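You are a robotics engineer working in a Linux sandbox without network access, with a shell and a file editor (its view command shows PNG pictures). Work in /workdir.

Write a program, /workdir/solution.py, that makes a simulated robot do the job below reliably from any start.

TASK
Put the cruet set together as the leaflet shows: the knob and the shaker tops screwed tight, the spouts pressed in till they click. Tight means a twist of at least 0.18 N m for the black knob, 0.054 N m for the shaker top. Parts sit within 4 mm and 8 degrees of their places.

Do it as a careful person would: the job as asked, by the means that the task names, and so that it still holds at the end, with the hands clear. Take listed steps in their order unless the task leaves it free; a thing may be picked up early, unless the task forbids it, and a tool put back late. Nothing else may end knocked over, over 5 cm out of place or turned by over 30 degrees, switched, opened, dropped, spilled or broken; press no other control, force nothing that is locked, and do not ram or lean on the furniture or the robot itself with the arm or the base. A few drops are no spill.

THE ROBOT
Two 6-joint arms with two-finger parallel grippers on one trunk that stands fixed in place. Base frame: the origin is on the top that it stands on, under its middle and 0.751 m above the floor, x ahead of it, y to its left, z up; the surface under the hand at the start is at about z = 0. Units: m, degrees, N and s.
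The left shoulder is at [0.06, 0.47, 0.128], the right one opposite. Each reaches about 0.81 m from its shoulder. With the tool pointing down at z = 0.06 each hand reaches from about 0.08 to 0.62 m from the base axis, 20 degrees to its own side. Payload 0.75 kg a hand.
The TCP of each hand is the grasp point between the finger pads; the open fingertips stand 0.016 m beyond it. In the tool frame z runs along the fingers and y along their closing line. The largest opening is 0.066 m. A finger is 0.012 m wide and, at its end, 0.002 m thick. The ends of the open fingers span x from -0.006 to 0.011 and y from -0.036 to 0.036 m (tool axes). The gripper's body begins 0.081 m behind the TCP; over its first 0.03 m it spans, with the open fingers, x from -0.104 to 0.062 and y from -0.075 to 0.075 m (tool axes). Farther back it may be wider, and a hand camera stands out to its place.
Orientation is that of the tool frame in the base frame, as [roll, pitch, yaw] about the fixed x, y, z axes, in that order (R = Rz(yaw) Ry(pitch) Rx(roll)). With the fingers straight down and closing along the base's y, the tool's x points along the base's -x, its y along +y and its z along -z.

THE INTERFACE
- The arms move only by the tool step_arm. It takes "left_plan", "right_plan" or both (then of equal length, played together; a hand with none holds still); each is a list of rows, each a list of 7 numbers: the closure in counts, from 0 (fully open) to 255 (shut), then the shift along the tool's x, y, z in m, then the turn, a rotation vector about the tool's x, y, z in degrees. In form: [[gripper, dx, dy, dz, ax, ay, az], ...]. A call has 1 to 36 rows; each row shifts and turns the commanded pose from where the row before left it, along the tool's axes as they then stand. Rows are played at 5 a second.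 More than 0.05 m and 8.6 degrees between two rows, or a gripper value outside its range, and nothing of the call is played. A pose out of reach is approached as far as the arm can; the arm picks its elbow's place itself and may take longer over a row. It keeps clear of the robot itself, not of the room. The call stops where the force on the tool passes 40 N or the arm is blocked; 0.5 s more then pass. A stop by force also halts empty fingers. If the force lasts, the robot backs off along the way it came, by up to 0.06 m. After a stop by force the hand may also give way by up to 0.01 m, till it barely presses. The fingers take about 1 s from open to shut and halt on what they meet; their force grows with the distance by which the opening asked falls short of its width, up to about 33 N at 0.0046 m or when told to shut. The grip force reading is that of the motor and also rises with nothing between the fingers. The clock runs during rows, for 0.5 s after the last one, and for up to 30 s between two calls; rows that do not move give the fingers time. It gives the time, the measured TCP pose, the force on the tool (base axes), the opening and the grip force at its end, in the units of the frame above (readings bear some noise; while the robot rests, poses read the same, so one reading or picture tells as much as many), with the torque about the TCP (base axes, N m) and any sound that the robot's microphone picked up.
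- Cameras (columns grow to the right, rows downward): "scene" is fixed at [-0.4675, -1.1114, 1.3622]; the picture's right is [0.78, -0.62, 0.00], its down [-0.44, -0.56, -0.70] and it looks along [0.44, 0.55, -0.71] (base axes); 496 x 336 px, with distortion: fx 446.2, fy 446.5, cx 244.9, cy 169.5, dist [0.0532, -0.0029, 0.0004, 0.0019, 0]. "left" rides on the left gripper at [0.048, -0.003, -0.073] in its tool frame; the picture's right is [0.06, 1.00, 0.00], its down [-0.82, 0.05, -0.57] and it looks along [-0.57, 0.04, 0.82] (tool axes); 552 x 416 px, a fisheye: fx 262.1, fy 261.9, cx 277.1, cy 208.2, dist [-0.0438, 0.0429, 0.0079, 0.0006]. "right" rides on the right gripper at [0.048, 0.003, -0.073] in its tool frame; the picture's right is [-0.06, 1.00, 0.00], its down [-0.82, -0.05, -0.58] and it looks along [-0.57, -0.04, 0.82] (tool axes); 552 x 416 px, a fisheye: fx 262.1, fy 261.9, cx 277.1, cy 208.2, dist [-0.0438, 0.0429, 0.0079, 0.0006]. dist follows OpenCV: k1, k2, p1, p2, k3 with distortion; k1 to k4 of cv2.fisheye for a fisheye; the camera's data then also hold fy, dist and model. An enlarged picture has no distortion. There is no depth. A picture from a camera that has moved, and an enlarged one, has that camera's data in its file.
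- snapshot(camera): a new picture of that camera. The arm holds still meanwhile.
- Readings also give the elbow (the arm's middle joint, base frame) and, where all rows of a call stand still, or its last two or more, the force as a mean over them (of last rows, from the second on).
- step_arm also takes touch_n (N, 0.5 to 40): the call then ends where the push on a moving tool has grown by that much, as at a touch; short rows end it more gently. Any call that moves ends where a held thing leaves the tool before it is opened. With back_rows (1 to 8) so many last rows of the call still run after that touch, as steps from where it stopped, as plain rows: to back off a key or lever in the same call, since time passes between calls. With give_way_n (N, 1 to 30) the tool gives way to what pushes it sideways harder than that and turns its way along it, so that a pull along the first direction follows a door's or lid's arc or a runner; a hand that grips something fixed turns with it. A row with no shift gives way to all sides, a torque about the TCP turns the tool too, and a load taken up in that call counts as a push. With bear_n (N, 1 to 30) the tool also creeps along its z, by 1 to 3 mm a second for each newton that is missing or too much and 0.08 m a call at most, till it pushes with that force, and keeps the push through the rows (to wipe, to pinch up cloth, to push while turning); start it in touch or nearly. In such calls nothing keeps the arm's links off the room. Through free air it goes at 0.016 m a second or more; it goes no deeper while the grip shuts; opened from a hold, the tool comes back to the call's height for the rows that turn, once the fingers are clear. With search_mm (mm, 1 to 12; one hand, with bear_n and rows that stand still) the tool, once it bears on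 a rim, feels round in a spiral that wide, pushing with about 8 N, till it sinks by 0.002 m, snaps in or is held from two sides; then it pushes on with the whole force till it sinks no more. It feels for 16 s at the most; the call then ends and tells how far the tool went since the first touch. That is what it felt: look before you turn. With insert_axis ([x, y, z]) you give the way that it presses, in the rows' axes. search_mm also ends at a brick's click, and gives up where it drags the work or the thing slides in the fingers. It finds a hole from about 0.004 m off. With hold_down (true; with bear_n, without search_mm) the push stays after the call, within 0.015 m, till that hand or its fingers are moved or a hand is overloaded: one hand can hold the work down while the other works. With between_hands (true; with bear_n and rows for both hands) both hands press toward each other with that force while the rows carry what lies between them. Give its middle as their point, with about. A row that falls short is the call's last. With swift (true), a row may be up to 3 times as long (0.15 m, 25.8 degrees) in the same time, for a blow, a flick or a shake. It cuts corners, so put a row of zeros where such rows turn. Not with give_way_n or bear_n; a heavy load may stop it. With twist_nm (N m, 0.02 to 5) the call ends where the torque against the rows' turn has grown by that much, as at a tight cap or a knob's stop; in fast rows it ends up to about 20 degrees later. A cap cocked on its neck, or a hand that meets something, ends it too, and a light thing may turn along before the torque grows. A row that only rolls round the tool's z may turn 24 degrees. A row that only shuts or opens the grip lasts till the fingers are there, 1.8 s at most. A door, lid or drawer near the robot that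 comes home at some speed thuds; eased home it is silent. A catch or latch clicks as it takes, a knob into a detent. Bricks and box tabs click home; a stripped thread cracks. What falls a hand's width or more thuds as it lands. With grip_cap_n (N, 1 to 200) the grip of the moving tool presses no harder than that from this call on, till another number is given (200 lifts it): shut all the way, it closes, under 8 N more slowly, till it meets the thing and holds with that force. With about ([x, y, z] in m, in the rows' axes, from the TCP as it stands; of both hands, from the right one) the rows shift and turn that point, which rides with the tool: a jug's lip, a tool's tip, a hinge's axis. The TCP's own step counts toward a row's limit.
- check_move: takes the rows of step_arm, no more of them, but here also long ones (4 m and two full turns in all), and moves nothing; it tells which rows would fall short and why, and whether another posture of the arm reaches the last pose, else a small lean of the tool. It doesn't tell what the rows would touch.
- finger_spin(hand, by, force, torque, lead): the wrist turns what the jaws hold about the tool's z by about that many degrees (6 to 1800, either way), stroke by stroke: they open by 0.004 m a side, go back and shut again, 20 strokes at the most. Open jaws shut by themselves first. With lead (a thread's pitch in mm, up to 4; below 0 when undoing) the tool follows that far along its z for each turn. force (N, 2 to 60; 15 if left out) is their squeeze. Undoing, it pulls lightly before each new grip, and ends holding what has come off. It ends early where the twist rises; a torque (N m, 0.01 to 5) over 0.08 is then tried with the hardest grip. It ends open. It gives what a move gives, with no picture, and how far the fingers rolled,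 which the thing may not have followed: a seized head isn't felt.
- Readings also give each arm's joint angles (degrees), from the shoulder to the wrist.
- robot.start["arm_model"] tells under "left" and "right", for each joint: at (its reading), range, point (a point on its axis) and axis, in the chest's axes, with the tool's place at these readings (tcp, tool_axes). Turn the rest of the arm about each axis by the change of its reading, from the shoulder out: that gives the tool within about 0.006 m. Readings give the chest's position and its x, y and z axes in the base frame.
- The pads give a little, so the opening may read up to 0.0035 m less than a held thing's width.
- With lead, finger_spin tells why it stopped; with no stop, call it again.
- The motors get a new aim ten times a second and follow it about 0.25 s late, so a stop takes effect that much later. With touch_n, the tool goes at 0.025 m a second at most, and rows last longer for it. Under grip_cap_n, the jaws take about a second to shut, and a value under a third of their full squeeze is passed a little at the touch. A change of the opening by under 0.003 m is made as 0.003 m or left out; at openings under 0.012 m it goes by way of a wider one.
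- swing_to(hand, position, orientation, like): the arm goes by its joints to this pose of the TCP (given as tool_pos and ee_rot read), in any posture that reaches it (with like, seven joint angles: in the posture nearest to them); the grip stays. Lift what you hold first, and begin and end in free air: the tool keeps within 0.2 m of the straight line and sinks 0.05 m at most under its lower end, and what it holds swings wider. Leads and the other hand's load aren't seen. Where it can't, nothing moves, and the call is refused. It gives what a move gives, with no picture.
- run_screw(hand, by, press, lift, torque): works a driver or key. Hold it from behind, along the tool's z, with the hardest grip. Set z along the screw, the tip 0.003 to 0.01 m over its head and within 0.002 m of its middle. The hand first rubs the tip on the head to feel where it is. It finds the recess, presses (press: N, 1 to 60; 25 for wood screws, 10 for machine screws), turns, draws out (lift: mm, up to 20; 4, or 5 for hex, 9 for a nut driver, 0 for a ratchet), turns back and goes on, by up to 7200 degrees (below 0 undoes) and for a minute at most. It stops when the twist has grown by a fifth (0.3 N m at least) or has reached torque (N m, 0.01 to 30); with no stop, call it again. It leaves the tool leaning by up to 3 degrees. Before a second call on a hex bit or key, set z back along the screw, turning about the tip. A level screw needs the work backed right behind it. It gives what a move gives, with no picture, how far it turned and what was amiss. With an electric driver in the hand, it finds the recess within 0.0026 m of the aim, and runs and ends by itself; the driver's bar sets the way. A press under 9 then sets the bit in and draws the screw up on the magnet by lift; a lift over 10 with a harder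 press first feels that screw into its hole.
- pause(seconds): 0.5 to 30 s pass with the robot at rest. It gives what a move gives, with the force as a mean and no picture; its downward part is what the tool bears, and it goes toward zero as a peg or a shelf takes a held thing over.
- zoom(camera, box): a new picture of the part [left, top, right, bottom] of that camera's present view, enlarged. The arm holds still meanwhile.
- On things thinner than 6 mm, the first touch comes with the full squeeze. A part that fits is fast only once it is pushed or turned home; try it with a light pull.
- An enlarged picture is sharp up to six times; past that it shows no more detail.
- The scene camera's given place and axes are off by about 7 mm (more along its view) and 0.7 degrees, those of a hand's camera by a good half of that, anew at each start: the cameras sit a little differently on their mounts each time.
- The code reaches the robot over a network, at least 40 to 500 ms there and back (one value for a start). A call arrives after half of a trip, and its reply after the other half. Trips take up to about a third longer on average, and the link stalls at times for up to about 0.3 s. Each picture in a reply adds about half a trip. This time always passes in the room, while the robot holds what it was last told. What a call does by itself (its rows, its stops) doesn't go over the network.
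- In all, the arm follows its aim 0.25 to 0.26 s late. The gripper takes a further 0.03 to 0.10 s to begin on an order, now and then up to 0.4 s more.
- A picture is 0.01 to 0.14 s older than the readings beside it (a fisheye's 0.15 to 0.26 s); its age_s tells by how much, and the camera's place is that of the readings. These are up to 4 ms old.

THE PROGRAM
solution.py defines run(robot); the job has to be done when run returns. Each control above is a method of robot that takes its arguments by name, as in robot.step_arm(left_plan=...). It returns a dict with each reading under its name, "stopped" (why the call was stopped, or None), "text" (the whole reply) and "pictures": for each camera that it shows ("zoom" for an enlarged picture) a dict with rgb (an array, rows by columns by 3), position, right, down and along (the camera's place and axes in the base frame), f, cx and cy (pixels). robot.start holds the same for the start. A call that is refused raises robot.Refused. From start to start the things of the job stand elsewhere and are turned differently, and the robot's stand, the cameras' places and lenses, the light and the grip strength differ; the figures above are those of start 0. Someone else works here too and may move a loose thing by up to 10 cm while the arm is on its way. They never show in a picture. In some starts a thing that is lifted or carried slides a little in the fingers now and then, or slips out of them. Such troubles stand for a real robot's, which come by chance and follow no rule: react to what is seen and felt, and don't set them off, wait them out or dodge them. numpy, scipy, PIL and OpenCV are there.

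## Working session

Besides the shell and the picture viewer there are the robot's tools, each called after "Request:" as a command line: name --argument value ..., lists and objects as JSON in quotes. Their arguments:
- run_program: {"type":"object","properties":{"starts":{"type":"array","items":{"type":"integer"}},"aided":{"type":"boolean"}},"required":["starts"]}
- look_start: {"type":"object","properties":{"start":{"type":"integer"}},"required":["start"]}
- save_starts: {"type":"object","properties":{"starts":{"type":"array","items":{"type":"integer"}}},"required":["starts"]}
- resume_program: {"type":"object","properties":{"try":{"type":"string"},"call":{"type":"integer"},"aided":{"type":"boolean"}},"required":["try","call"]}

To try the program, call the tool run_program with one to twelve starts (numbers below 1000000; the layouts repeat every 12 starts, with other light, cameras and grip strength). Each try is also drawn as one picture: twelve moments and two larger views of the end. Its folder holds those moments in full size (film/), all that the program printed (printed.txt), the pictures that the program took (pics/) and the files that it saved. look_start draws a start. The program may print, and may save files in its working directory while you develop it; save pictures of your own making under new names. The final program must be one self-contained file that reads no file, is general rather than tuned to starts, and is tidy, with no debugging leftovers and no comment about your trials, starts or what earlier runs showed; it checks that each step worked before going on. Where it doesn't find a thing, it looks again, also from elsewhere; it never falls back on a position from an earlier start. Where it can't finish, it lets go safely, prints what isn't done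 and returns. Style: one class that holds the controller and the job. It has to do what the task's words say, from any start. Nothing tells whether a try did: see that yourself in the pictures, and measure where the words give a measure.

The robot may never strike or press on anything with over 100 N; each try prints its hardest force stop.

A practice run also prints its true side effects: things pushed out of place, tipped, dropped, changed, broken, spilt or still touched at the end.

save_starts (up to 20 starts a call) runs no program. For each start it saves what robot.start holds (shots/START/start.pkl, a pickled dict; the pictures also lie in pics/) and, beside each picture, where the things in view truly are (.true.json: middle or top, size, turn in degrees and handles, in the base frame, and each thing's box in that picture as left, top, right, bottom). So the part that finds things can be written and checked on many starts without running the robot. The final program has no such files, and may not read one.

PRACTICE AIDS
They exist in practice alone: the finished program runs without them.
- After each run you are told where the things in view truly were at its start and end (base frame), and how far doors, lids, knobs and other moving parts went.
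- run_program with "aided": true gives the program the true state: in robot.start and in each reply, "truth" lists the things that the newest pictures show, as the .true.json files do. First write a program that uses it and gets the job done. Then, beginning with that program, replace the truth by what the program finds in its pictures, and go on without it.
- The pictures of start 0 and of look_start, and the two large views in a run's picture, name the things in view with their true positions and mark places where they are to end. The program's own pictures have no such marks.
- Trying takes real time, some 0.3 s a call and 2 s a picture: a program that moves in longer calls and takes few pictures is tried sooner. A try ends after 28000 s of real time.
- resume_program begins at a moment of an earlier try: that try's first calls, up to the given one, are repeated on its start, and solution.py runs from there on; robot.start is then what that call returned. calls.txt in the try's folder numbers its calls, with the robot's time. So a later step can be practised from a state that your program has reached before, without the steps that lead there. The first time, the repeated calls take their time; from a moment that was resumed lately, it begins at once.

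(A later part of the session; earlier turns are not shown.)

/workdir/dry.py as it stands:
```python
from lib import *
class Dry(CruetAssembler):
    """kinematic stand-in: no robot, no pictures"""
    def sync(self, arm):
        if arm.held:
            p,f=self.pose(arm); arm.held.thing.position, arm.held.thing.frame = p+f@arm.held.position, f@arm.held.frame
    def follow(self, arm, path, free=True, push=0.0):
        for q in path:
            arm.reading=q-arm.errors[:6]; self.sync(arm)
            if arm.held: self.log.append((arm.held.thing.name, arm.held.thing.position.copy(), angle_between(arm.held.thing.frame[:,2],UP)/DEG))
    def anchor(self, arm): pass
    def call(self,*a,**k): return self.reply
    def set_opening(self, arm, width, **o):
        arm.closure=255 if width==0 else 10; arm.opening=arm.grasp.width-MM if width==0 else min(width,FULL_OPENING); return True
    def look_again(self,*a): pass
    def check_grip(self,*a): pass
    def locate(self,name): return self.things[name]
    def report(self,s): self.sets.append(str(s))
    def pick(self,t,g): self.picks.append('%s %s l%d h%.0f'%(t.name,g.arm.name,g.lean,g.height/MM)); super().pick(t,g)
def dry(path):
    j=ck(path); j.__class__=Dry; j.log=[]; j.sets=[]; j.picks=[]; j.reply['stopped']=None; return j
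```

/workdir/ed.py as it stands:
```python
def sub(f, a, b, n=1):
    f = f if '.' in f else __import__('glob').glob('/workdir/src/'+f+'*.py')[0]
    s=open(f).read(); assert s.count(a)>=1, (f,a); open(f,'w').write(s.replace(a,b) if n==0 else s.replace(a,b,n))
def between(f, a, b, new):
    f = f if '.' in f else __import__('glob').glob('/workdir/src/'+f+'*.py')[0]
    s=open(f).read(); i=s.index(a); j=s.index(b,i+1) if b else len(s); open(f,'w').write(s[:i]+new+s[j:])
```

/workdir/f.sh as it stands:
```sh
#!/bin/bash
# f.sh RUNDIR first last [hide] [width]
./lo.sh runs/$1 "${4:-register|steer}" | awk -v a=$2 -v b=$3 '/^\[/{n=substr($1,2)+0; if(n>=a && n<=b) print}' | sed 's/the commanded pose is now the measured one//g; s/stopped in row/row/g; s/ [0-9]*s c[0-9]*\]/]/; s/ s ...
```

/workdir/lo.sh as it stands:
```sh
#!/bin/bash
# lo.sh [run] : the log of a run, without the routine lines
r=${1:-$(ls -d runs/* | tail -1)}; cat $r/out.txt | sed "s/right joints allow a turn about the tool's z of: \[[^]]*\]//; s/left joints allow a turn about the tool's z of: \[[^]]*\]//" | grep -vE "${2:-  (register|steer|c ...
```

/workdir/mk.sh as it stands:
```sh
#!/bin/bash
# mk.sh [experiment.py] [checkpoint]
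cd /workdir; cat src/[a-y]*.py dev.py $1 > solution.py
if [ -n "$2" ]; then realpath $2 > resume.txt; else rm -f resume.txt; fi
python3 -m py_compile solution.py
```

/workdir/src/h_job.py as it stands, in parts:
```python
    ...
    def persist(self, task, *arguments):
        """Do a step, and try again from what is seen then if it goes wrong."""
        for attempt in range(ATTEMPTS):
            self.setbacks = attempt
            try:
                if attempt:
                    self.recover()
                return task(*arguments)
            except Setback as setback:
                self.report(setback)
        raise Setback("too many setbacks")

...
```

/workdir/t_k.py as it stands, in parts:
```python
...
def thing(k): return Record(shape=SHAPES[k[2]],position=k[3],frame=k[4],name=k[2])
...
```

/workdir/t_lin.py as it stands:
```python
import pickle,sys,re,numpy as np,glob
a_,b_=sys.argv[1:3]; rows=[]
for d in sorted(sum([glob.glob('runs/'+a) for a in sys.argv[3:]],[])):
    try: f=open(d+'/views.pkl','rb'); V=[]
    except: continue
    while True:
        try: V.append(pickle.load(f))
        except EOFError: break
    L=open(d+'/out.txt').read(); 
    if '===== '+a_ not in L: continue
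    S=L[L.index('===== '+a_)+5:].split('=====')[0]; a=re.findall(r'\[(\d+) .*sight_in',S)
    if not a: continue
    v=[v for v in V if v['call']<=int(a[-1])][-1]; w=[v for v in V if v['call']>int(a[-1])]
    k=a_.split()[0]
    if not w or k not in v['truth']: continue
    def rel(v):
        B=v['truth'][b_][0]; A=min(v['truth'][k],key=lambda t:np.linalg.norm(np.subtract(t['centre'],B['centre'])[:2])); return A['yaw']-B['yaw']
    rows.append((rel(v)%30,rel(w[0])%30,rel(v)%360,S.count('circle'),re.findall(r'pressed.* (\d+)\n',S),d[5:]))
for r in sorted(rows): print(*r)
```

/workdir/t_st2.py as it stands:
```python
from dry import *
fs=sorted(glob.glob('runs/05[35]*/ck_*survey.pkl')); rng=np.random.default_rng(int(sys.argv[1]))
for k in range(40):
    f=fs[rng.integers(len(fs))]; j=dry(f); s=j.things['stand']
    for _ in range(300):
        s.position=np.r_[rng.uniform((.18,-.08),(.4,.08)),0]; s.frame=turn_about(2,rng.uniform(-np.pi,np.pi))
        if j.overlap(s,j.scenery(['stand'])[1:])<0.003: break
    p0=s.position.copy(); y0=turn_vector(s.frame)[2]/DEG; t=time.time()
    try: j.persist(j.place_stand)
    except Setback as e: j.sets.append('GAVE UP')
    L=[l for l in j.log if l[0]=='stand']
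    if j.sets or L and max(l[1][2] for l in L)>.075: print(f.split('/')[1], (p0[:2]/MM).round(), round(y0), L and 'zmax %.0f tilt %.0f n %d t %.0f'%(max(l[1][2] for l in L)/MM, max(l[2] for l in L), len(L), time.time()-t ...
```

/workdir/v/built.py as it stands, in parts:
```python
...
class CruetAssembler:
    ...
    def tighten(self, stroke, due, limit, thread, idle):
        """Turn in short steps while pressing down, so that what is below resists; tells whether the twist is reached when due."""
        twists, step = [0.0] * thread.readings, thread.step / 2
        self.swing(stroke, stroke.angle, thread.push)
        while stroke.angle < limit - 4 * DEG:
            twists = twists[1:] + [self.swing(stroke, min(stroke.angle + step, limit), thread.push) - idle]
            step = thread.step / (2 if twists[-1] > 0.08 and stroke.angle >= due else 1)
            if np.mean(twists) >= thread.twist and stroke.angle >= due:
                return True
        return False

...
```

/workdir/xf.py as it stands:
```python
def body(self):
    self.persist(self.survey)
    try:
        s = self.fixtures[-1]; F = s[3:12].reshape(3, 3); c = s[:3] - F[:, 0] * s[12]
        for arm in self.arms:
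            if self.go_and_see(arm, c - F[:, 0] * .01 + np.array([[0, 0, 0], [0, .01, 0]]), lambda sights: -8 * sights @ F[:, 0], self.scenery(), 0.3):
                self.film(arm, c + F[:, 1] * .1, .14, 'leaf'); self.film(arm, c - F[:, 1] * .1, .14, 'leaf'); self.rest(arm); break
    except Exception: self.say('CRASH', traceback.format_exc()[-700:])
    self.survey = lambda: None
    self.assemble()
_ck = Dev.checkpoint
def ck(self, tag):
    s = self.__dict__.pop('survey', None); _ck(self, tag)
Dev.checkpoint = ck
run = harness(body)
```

Request:
run_program --starts '[64,65,68,69,70,71]' --aided true

```text
start 64: the program ran to its end; ended at 525 s after 233 calls; force stops 0; side effects: none; picture: runs/056_start64/film.png
truly, at the start (base frame, m): cruet stand middle [0.286, 0.013, 0.091], turned 90.0 degrees; holed rack middle [0.376, 0.29, 0.036], turned -90.0 degrees; wooden stem middle [0.274, 0.39, 0.058], turned -90.0 degrees; white collar middle [0.269, 0.325, 0.015], turned -90.0 degrees; oil bottle middle [0.416, -0.091, 0.022], turned -179.0 degrees; vinegar bottle middle [0.39, -0.459, 0.022], turned -2.0 degrees; salt caster middle [0.315, -0.171, 0.044], turned -46.0 degrees; pepper caster middle [0.309, -0.27, 0.044], turned -90.0 degrees; sugar caster middle [0.278, -0.352, 0.044], turned 51.0 degrees; mustard pot middle [0.337, -0.325, 0.033], turned -178.0 degrees; blue liner middle [0.25, 0.207, 0.037], turned 76.0 degrees; mustard lid middle [0.171, 0.145, 0.009], turned 139.0 degrees; mustard dipper middle [0.219, -0.34, 0.05], turned -90.0 degrees; black knob middle [0.269, 0.26, 0.027], turned -90.0 degrees; pouring spout middle [0.181, -0.246, 0.022], turned 82.0 degrees; pouring spout middle [0.116, -0.288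, 0.012], turned -179.0 degrees
truly, at the end (base frame, m): cruet stand middle [0.259, 0.001, 0.091], turned -90.0 degrees; holed rack middle [0.259, 0.0, 0.04], turned -90.0 degrees; wooden stem middle [0.274, 0.39, 0.058], turned -90.0 degrees; white collar middle [0.269, 0.325, 0.015], turned -90.0 degrees; oil bottle middle [0.416, -0.091, 0.022], turned -179.0 degrees; vinegar bottle middle [0.39, -0.459, 0.022], turned -2.0 degrees; salt caster middle [0.315, -0.171, 0.044], turned -46.0 degrees; pepper caster middle [0.309, -0.27, 0.044], turned -90.0 degrees; sugar caster middle [0.278, -0.352, 0.044], turned 51.0 degrees; mustard pot middle [0.221, -0.079, 0.037], turned -91.0 degrees; blue liner middle [0.221, -0.079, 0.046], turned 15.0 degrees; mustard lid middle [0.171, 0.145, 0.009], turned 139.0 degrees; mustard dipper middle [0.219, -0.34, 0.05], turned -90.0 degrees; black knob middle [0.269, 0.26, 0.027], turned -90.0 degrees; pouring spout middle [0.188, -0.247, 0.022], turned -4.0 degrees; pouring spout middle [0.116, -0.288, 0.012], turned -179.0 degrees

start 65: the program ran to its end; ended at 650 s after 255 calls; force stops 0; side effects: none; picture: runs/056_start65/film.png
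truly, at the start (base frame, m): cruet stand middle [0.227, -0.022, 0.091], turned -169.0 degrees; holed rack middle [0.376, 0.29, 0.036], turned -90.0 degrees; wooden stem middle [0.274, 0.39, 0.058], turned -90.0 degrees; white collar middle [0.237, 0.431, 0.012], turned 90.0 degrees; oil bottle middle [0.445, -0.17, 0.064], turned 165.0 degrees; vinegar bottle middle [0.533, -0.403, 0.022], turned -117.0 degrees; salt caster middle [0.292, -0.195, 0.044], turned -110.0 degrees; pepper caster middle [0.309, -0.27, 0.044], turned -90.0 degrees; sugar caster middle [0.141, -0.275, 0.034], turned -10.0 degrees; mustard pot middle [0.369, -0.335, 0.033], turned -15.0 degrees; blue liner middle [0.211, 0.112, 0.014], turned 0.0 degrees; mustard lid middle [0.192, 0.199, 0.018], turned 73.0 degrees; mustard dipper middle [0.219, -0.34, 0.05], turned -90.0 degrees; black knob middle [0.269, 0.26, 0.027], turned -90.0 degrees; pouring spout middle [0.264, -0.359, 0.022], turned -16.0 degrees; pouring spout middle [0.16, -0.345, 0.011], turned 147.0 degrees
truly, at the end (base frame, m): cruet stand middle [0.244, 0.001, 0.091], turned -90.0 degrees; holed rack middle [0.245, 0.002, 0.04], turned -90.0 degrees; wooden stem middle [0.274, 0.39, 0.058], turned -90.0 degrees; white collar middle [0.237, 0.431, 0.012], turned 90.0 degrees; oil bottle middle [0.445, -0.17, 0.064], turned 165.0 degrees; vinegar bottle middle [0.533, -0.403, 0.022], turned -117.0 degrees; salt caster middle [0.292, -0.195, 0.044], turned -110.0 degrees; pepper caster middle [0.309, -0.27, 0.044], turned -90.0 degrees; sugar caster middle [0.141, -0.275, 0.034], turned -10.0 degrees; mustard pot middle [0.208, -0.075, 0.037], turned 58.0 degrees; blue liner middle [0.207, -0.074, 0.046], turned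 -140.0 degrees; mustard lid middle [0.192, 0.199, 0.018], turned 73.0 degrees; mustard dipper middle [0.219, -0.34, 0.05], turned -90.0 degrees; black knob middle [0.269, 0.26, 0.027], turned -90.0 degrees; pouring spout middle [0.264, -0.359, 0.022], turned -16.0 degrees; pouring spout middle [0.16, -0.345, 0.011], turned 157.0 degrees

start 68: the program ran to its end; ended at 761 s after 334 calls; force stops 0; side effects: none; picture: runs/056_start68/film.png
truly, at the start (base frame, m): cruet stand middle [0.325, -0.028, 0.091], turned 3.0 degrees; holed rack middle [0.376, 0.29, 0.036], turned -90.0 degrees; wooden stem middle [0.274, 0.39, 0.058], turned -90.0 degrees; white collar middle [0.269, 0.325, 0.015], turned -90.0 degrees; oil bottle middle [0.437, -0.18, 0.064], turned -179.0 degrees; vinegar bottle middle [0.427, -0.347, 0.064], turned 121.0 degrees; salt caster middle [0.336, -0.126, 0.03], turned 169.0 degrees; pepper caster middle [0.323, -0.259, 0.044], turned -37.0 degrees; sugar caster middle [0.315, -0.316, 0.044], turned -92.0 degrees; mustard pot middle [0.399, -0.27, 0.033], turned -90.0 degrees; blue liner middle [0.234, 0.169, 0.037], turned 18.0 degrees; mustard lid middle [0.187, 0.157, 0.018], turned 178.0 degrees; mustard dipper middle [0.219, -0.34, 0.05], turned -90.0 degrees; black knob middle [0.269, 0.26, 0.027], turned -90.0 degrees; pouring spout middle [0.257, -0.267, 0.022], turned 108.0 degrees; pouring spout middle [0.182, -0.286, 0.022], turned -110.0 degrees
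truly, at the end (base frame, m): cruet stand middle [0.241, 0.011, 0.091], turned -91.0 degrees; holed rack middle [0.24, 0.011, 0.04], turned -90.0 degrees; wooden stem middle [0.274, 0.39, 0.058], turned -90.0 degrees; white collar middle [0.269, 0.325, 0.015], turned -90.0 degrees; oil bottle middle [0.437, -0.18, 0.064], turned -179.0 degrees; vinegar bottle middle [0.427, -0.347, 0.064], turned 121.0 degrees; salt caster middle [0.362, -0.196, 0.044], turned 17.0 degrees; pepper caster middle [0.323, -0.259, 0.044], turned -37.0 degrees; sugar caster middle [0.315, -0.316, 0.044], turned -92.0 degrees; mustard pot middle [0.201, -0.068, 0.037], turned -1.0 degrees; blue liner middle [0.202, -0.069, 0.047], turned -37.0 degrees; mustard lid middle [0.187, 0.157, 0.018], turned 178.0 degrees; mustard dipper middle [0.219, -0.34, 0.05], turned -90.0 degrees; black knob middle [0.269, 0.26, 0.027], turned -90.0 degrees; pouring spout middle [0.264, -0.265, 0.022], turned 21.0 degrees; pouring spout middle [-0.068, -0.31, 0.012], turned -160.0 degrees
Setback: the rack is not where it was

start 69: the program ran to its end; ended at 853 s after 334 calls; force stops 0; side effects: none; picture: runs/056_start69/film.png
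truly, at the start (base frame, m): cruet stand middle [0.335, 0.006, 0.091], turned 167.0 degrees; holed rack middle [0.376, 0.29, 0.036], turned -90.0 degrees; wooden stem middle [0.274, 0.39, 0.058], turned -90.0 degrees; white collar middle [0.269, 0.325, 0.015], turned -90.0 degrees; oil bottle middle [0.396, -0.234, 0.064], turned -36.0 degrees; vinegar bottle middle [0.425, -0.309, 0.064], turned 22.0 degrees; salt caster middle [0.298, -0.438, 0.018], turned -1.0 degrees; pepper caster middle [0.399, -0.384, 0.044], turned 30.0 degrees; sugar caster middle [0.304, -0.303, 0.044], turned 95.0 degrees; mustard pot middle [0.464, -0.143, 0.027], turned 25.0 degrees; blue liner middle [0.233, 0.183, 0.037], turned 18.0 degrees; mustard lid middle [0.17, 0.205, 0.013], turned 52.0 degrees; mustard dipper middle [0.219, -0.34, 0.05], turned -90.0 degrees; black knob middle [0.269, 0.26, 0.027], turned -90.0 degrees; pouring spout middle [0.265, -0.212, 0.022], turned 29.0 degrees; pouring spout middle [0.171, -0.339, 0.013], turned -139.0 degrees
truly, at the end (base frame, m): cruet stand middle [0.251, -0.012, 0.091], turned -90.0 degrees; holed rack middle [0.251, -0.011, 0.04], turned -90.0 degrees; wooden stem middle [0.274, 0.39, 0.058], turned -90.0 degrees; white collar middle [0.269, 0.325, 0.015], turned -90.0 degrees; oil bottle middle [0.396, -0.234, 0.064], turned -36.0 degrees; vinegar bottle middle [0.425, -0.309, 0.064], turned 22.0 degrees; salt caster middle [0.298, -0.438, 0.018], turned -1.0 degrees; pepper caster middle [0.399, -0.384, 0.044], turned 30.0 degrees; sugar caster middle [0.304, -0.303, 0.044], turned 95.0 degrees; mustard pot middle [0.214, -0.089, 0.037], turned 108.0 degrees; blue liner middle [0.214, -0.089, 0.046], turned 84.0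 degrees; mustard lid middle [0.17, 0.205, 0.013], turned 52.0 degrees; mustard dipper middle [0.219, -0.34, 0.05], turned -90.0 degrees; black knob middle [0.269, 0.26, 0.027], turned -90.0 degrees; pouring spout middle [0.265, -0.212, 0.022], turned 29.0 degrees; pouring spout middle [0.171, -0.339, 0.013], turned -137.0 degrees
Setback: the stand is not at the work place

start 70: the program ran to its end; ended at 648 s after 281 calls; force stops 0; side effects: none; picture: runs/056_start70/film.png
truly, at the start (base frame, m): cruet stand middle [0.253, -0.004, 0.091], turned 155.0 degrees; holed rack middle [0.376, 0.29, 0.036], turned -90.0 degrees; wooden stem middle [0.274, 0.39, 0.058], turned -90.0 degrees; white collar middle [0.269, 0.325, 0.015], turned -90.0 degrees; oil bottle middle [0.38, -0.264, 0.064], turned 164.0 degrees; vinegar bottle middle [0.354, -0.171, 0.064], turned 94.0 degrees; salt caster middle [0.499, -0.172, 0.018], turned -92.0 degrees; pepper caster middle [0.321, -0.283, 0.044], turned -175.0 degrees; sugar caster middle [0.309, -0.345, 0.044], turned -90.0 degrees; mustard pot middle [0.495, -0.289, 0.018], turned 84.0 degrees; blue liner middle [0.274, 0.19, 0.037], turned -90.0 degrees; mustard lid middle [0.209, 0.19, 0.018], turned -90.0 degrees; mustard dipper middle [0.219, -0.34, 0.05], turned -90.0 degrees; black knob middle [0.269, 0.26, 0.027], turned -90.0 degrees; pouring spout middle [0.261, -0.289, 0.022], turned 164.0 degrees; pouring spout middle [0.122, -0.289, 0.012], turned -54.0 degrees
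truly, at the end (base frame, m): cruet stand middle [0.26, 0.0, 0.091], turned -91.0 degrees; holed rack middle [0.261, 0.0, 0.04], turned -90.0 degrees; wooden stem middle [0.274, 0.39, 0.058], turned -90.0 degrees; white collar middle [0.269, 0.325, 0.015], turned -90.0 degrees; oil bottle middle [0.38, -0.264, 0.064], turned 164.0 degrees; vinegar bottle middle [0.354, -0.171, 0.064], turned 94.0 degrees; salt caster middle [0.499, -0.172, 0.018], turned -92.0 degrees; pepper caster middle [0.321, -0.283, 0.044], turned -175.0 degrees; sugar caster middle [0.309, -0.345, 0.044], turned -90.0 degrees; mustard pot middle [0.223, -0.079, 0.037], turned 25.0 degrees; blue liner middle [0.224, -0.078, 0.046], turned -161.0 degrees; mustard lid middle [0.209, 0.19, 0.018], turned -90.0 degrees; mustard dipper middle [0.219, -0.34, 0.05], turned -90.0 degrees; pouring spout middle [0.261, -0.289, 0.022], turned 164.0 degrees; pouring spout middle [0.122, -0.289, 0.012], turned -54.0 degrees; shaker top middle [0.209, 0.433, 0.015], turned -76.0 degrees

start 71: the program ran to its end; ended at 598 s after 263 calls; force stops 0; side effects: none; picture: runs/056_start71/film.png
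truly, at the start (base frame, m): cruet stand middle [0.225, 0.012, 0.091], turned 20.0 degrees; holed rack middle [0.376, 0.29, 0.036], turned -90.0 degrees; wooden stem middle [0.274, 0.39, 0.058], turned -90.0 degrees; white collar middle [0.269, 0.325, 0.015], turned -90.0 degrees; oil bottle middle [0.399, -0.195, 0.064], turned -90.0 degrees; vinegar bottle middle [0.38, -0.363, 0.064], turned 177.0 degrees; salt caster middle [0.316, -0.159, 0.044], turned -160.0 degrees; pepper caster middle [0.335, -0.227, 0.044], turned -75.0 degrees; sugar caster middle [0.283, -0.326, 0.044], turned -7.0 degrees; mustard pot middle [0.398, -0.248, 0.033], turned 90.0 degrees; blue liner middle [0.413, 0.107, 0.014], turned 179.0 degrees; mustard lid middle [0.168, 0.165, 0.012], turned 59.0 degrees; mustard dipper middle [0.219, -0.34, 0.05], turned -90.0 degrees; black knob middle [0.258, 0.235, 0.027], turned 74.0 degrees; pouring spout middle [0.148, -0.219, 0.012], turned 122.0 degrees; pouring spout middle [0.157, -0.323, 0.012], turned -147.0 degrees
truly, at the end (base frame, m): cruet stand middle [0.25, -0.003, 0.091], turned -91.0 degrees; holed rack middle [0.25, -0.004, 0.04], turned -90.0 degrees; wooden stem middle [0.274, 0.39, 0.058], turned -90.0 degrees; white collar middle [0.269, 0.325, 0.015], turned -90.0 degrees; oil bottle middle [0.399, -0.195, 0.064], turned -90.0 degrees; vinegar bottle middle [0.38, -0.363, 0.064], turned 177.0 degrees; salt caster middle [0.316, -0.159, 0.044], turned -160.0 degrees; pepper caster middle [0.335, -0.227, 0.044], turned -75.0 degrees; sugar caster middle [0.283, -0.326, 0.044], turned -7.0 degrees; mustard pot middle [0.213, -0.082, 0.037], turned 134.0 degrees; blue liner middle [0.213, -0.083, 0.046], turned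 -173.0 degrees; mustard lid middle [0.168, 0.165, 0.012], turned 59.0 degrees; mustard dipper middle [0.219, -0.34, 0.05], turned -90.0 degrees; black knob middle [0.258, 0.235, 0.027], turned 74.0 degrees; pouring spout middle [0.148, -0.219, 0.012], turned 122.0 degrees; pouring spout middle [0.157, -0.323, 0.012], turned -147.0 degrees
```

```bash
cd /workdir; for s in 64 65 68 69 70 71; do echo "## $s"; sed -n '/===== liner/,$p' runs/056_start$s/out.txt | grep -E "pick|lower|circle|push|pressed|seen" | sed -E 's/ [0-9]+s c[0-9]+\]/]/; s/off \[[^]]*\]//; s/F \[[^,]*,[^,]*, /F/' | cut -c1-60 | tr -s ' ' | tr '\n' ';' | cut -c1-1500; echo; done; python3 t_lin.py liner pot '056_start*'; ./f.sh 056_start69 100 200 'steer' 150 | grep -B12 -A6 SETBACK;  grep -B6 -A6 SETBACK runs/056_start68/out.txt | cut -c1-150
```

```text
## 64
[176] pick liner left lean -15 h 56 touch 9 merit 2.25 at [2;[196] lower to 37.1 short 1.8 F6.9];[197] lower to 31.5 short 3.7 F9.0];[199] push 6 angle 0 h 33.3 F12.6];[201] push 6 angle 20 h 33.4 F7.7];[203] push 9 angle 0 h 33.4 F7.9];[205] push 9 angle 20 h 32.9 F9.2];[207] push 12 angle 0 h 32.6 F11.8];[209] push 12 angle 20 h 13.8 F-0.4];[211] push 12 angle 0 h 12.4 F10.1];[213] push 12 angle 20 h 11.8 F12.8];[215] push 15 angle 0 h 10.1 F17.5];[217] push 15 angle 20 h 7.7 F10.7];[219] push 18 angle 0 h 7.6 F17.4];[221] push 18 angle 0 h 5.5 F14.2];[223] push 21 angle 0 h 5.5 F16.7];[225] push 21 angle 0 h 0.6 F13.0];[227] push 21 angle 0 h -1.9 F19.4];[228] push 24 angle 0 h -2.3 F17.5];[229] push 27 angle 0 h -4.2 F28.5];[230] pressed False sank 37.4 to -2.2 33;[233] seen height 0.7;

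## 65
[193] pick liner right lean 60 h 49 touch 12 merit 1.75 at [;[212] lower to 35.4 short 3.4 F4.6];[213] circle 1.0 at 34.3 short 3.8 F2.2];[214] circle 1.6 at 34.3 short 3.3 F2.7];[215] circle 2.2 at 34.3 short 2.8 F1.5];[216] circle 2.8 at 34.3 short 2.8 F-0.4];[217] circle 3.4 at 33.3 short 3.2 F-0.5];[218] lower to 31.5 short 5.1 F6.4];[219] circle 1.0 at 32.1 short 4.3 F2.2];[220] circle 1.6 at 32.1 short 3.8 F0.9];[222] push 6 angle 0 h 33.9 F4.8];[224] push 6 angle 20 h 33.8 F4.2];[226] push 9 angle 0 h 33.6 F7.9];[228] push 9 angle 20 h 33.1 F7.2];[230] push 12 angle 0 h 32.9 F12.3];[232] push 12 angle 20 h 19.1 F-2.0];[234] push 12 angle 0 h 16.0 F10.0];[236] push 12 angle 20 h 12.8 F8.7];[238] push 12 angle 0 h 12.8 F12.1];[240] push 12 angle 20 h 9.2 F9.1];[242] push 15 angle 0 h 7.5 F13.9];[244] push 15 angle 0 h 3.3 F13.7];[246] push 15 angle 0 h 1.8 F13.4];[248] push 15 angle 0 h -0.8 F14.4];[250] push 18 angle 0 h -0.9 F20.5];[251] push 21 angle 0 h -1.0 F25.6];[252] pressed False sank 35.9 to 0.0 32;[255] seen height -0.2;

## 68
[272] pick liner left lean -15 h 56 touch 9 merit 2.26 at [2;[292] lower to 35.5 short 3.1 F7.7];[293] circle 1.0 at 34.1 short 3.2 F1.4];[294] circle 1.6 at 34.1 short 3.3 F1.3];[295] circle 2.2 at 34.1 short 3.1 F2.1];[296] circle 2.8 at 34.1 short 3.1 F2.4];[297] circle 3.4 at 33.1 short 3.1 F1.4];[298] lower to 31.5 short 4.6 F7.0];[299] circle 1.0 at 31.6 short 4.7 F2.3];[300] circle 1.6 at 31.6 short 4.6 F2.0];[301] circle 2.2 at 31.6 short 4.2 F4.1];[303] push 6 angle 0 h 35.9 F4.8];[305] push 6 angle 20 h 24.3 F-0.4];[307] push 6 angle 0 h 24.2 F5.3];[309] push 6 angle 20 h 23.9 F6.8];[311] push 9 angle 0 h 23.5 F13.7];[313] push 9 angle 20 h 23.3 F8.4];[315] push 12 angle 0 h 23.5 F9.9];[317] push 12 angle 20 h 23.0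 F12.0];[319] push 15 angle 0 h 22.9 F15.0];[321] push 15 angle 20 h 20.9 F12.6];[323] push 18 angle 0 h 21.0 F14.6];[325] push 18 angle 20 h 1.5 F6.2];[327] push 18 angle 0 h 0.8 F19.6];[328] push 21 angle 0 h 0.8 F22.0];[329] pressed False sank 34.9 to 0.9 28;[334] seen height 0.9;

## 69
[287] pick liner left lean -15 h 56 touch 9 merit 2.23 at [2;[306] lower to 35.4 short -0.3 F0.7];[308] push 6 angle 0 h 23.5 F1.3];[309] push 6 angle 0 h 21.4 F1.7];[311] push 6 angle 5 h 20.7 F4.1];[313] push 9 angle 0 h 20.7 F8.7];[315] push 9 angle 5 h 20.7 F8.7];[317] push 12 angle 0 h 20.4 F8.8];[319] push 12 angle 5 h 20.3 F10.5];[321] push 15 angle 0 h 20.1 F11.3];[323] push 15 angle 5 h 3.6 F4.6];[325] push 15 angle 0 h 3.0 F13.7];[327] push 15 angle 5 h -3.1 F8.9];[329] push 15 angle 0 h -3.5 F9.6];[330] push 18 angle 0 h -3.6 F18.4];[331] pressed False sank 36.3 to -1.1 25;[334] seen height -0.2;

## 70
[243] pick liner left lean -15 h 56 touch 9 merit 2.26 at [2;[262] lower to 35.8 short -0.4 F0.8];[264] push 6 angle 0 h 25.9 F-0.1];[265] push 6 angle 0 h 20.9 F0.4];[266] push 6 angle 0 h 17.5 F0.9];[267] push 9 angle 0 h 10.6 F1.1];[268] push 9 angle 0 h 8.5 F-0.5];[270] push 9 angle 20 h 7.4 F9.0];[272] push 12 angle 0 h 7.5 F11.1];[274] push 12 angle 20 h -0.2 F9.4];[276] push 12 angle 0 h 0.1 F10.1];[277] push 15 angle 0 h -0.1 F16.7];[278] pressed False sank 35.0 to 0.4 16;[281] seen height 0.1;

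## 71
[222] pick liner right lean -30 h 49 touch 11 merit 2.10 at ;[246] lower to 36.1 short -0.2 F1.6];[248] push 6 angle 0 h 29.4 F0.8];[249] push 9 angle 0 h 26.0 F1.7];[250] push 12 angle 0 h 20.7 F3.6];[251] push 12 angle 0 h 15.5 F1.2];[252] push 12 angle 0 h 12.3 F1.7];[253] push 15 angle 0 h 3.9 F5.9];[254] push 15 angle 0 h 1.2 F11.5];[256] push 15 angle 0 h -1.8 F11.7];[258] push 15 angle 0 h -2.1 F15.9];[259] push 18 angle 0 h -2.2 F18.0];[260] pressed False sank 35.3 to 0.6 14;[263] seen height 0.4;

2.0 23.0 62.0 0 ['14'] 056_start71
8.0 24.0 8.0 8 ['28'] 056_start68
10.0 16.0 130.0 0 ['33'] 056_start64
12.0 12.0 192.0 7 ['32'] 056_start65
27.0 24.0 177.0 0 ['16'] 056_start70
29.0 6.0 329.0 0 ['25'] 056_start69
[131] ===== stand
[135]    inspect stand merit 0.38 lead 0.00 sup 0.79 d [0.9 0.  1.4] tilt 0 TRUE [-2.2 -0.6 -2.2] tilt 0
[135] pick stand right lean 15 h 152 touch 18 merit 2.58 at [334.4  -5.1   2.2] z [ 2.2  1.3 -9.7]
[138]    reach_for stand sup 0.70 n 276 d [-1.8 -0.7 -0.5] rot [0.  0.  0.1]
[144]    check_grip stand sup 0.64 n 238 d [-0.2 -0.  -0.4] rot [ 0.2 -0.3 -0. ]
[144]   width 7.7 force 33.0
[147]    check_grip stand sup 0.61 n 242 d [ 0.1  0.  -0.4] rot [ 0.  -0.2 -0.1]
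[155]    inspect stand merit 0.20 lead 0.00 sup 0.48 d [-8.8  2.7 -3.3] tilt 0 TRUE [-23.2 -12.6   3.3] tilt 0
[159]    inspect stand merit 0.14 lead 0.00 sup 0.41 d [-26.8  -9.8   4.1] tilt 1 TRUE [-5.2 -0.  -4.1] tilt 0
[159] SEARCH ['stand']
[180]    inspect stand merit 0.27 lead 0.00 sup 0.61 d [ 1.2 -3.2 -0.3] tilt 0 TRUE [-3.   4.9 -2.4] tilt 0
[180] STOCK missing [] stand 47
[180] SETBACK the stand is not at the work place @ place_stand
[182] ===== stand
[186]    inspect stand merit 0.29 lead 0.00 sup 0.66 d [-1.8  4.5 -0.9] tilt 0 TRUE [-1.1  0.3 -1.5] tilt 0
[186] pick stand right lean -15 h 152 touch 18 merit 2.91 at [236.1 -22.7   1.5] z [-1.2  2.3 -9.7]
[189]    reach_for stand sup 0.64 n 253 d [0.8 0.1 0.8] rot [-0.   0.2  0.1]
[194]    check_grip stand sup 0.63 n 208 d [ 0.1  0.7 -0.3] rot [-0.1 -0.4 -0. ]
[194]   width 7.7 force 33.3
[140 352s c91]    inspect stand merit 0.35 lead 0.00 sup 0.77 d [0.2 0.5 0. ] tilt 0 TRUE [-1.7 -3.6 -0. ] tilt 0
[140 352s c91] ===== rack 0
[145 365s c93]    inspect set merit 0.46 lead 0.00 sup 0.78 d [0.2 0.1 0. ] tilt 0 
[149 375s c95]    inspect rack merit 0.50 lead 0.00 sup 0.79 d [-1.1  0.  -0.7] tilt 0 TRUE [-0.9 -2.4  1.4] tilt 0
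[149 375s c95] pick rack left lean -45 h 39 touch 19 merit 2.71 at [388.9 292.4   8.6] z [-3.5 -6.1 -7.1]
[152 385s c95]    reach_for rack sup 0.22 n 330 d [ 1.   5.6 -2. ] rot [ 0.6 -0.4 -0. ] sh [0.3] sd [0.4 0.5 0.5]
[152 385s c95] SETBACK the rack is not where it was @ fit_part>put_in>fetch>pick>pick>reach_for>look_again
[154 389s c96] ===== rack 1
[158 396s c97]    inspect set merit 0.44 lead 0.00 sup 0.78 d [ 0.9 -0.1  0.2] tilt 0 
[162 404s c98]    inspect rack merit 0.18 lead 0.00 sup 0.32 d [-3.1  2.8 -2.1] tilt 0 TRUE [-4.8 23.8  3.5] tilt 0
[166 411s c99]    inspect rack merit 0.28 lead 0.00 sup 0.46 d [ -5.9 -21.6   0.5] tilt 1 TRUE [-2.  48.2  1. ] tilt 0
[168 416s c101]    inspect rack merit 0.32 lead 0.00 sup 0.50 d [-0.6 -1.5  0.7] tilt 0 TRUE [-1.5 49.7  0.3] tilt 0
[168 416s c101] SEARCH ['rack']
```

```bash
cd /workdir && python3 - <<'E'
from ed import *
sub('h_j', '''            except Setback as setback:
                self.report(setback)''', '''            except Exception as setback:
                self.report(setback)''')
sub('g_s', '''            if np.mean(twists) >= thread.twist and stroke.angle >= due:
''', '''            if np.mean(twists) >= thread.twist and stroke.angle >= due:
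                print("The %s is tight at %.2f N m." % (stroke.arm.held.thing.name, np.mean(twists)))
''')
E
echo "run = harness(Dev.assemble)" > xf.py; ./mk.sh xf.py; cp -r src src_bak7
```

```text
(no output)
```

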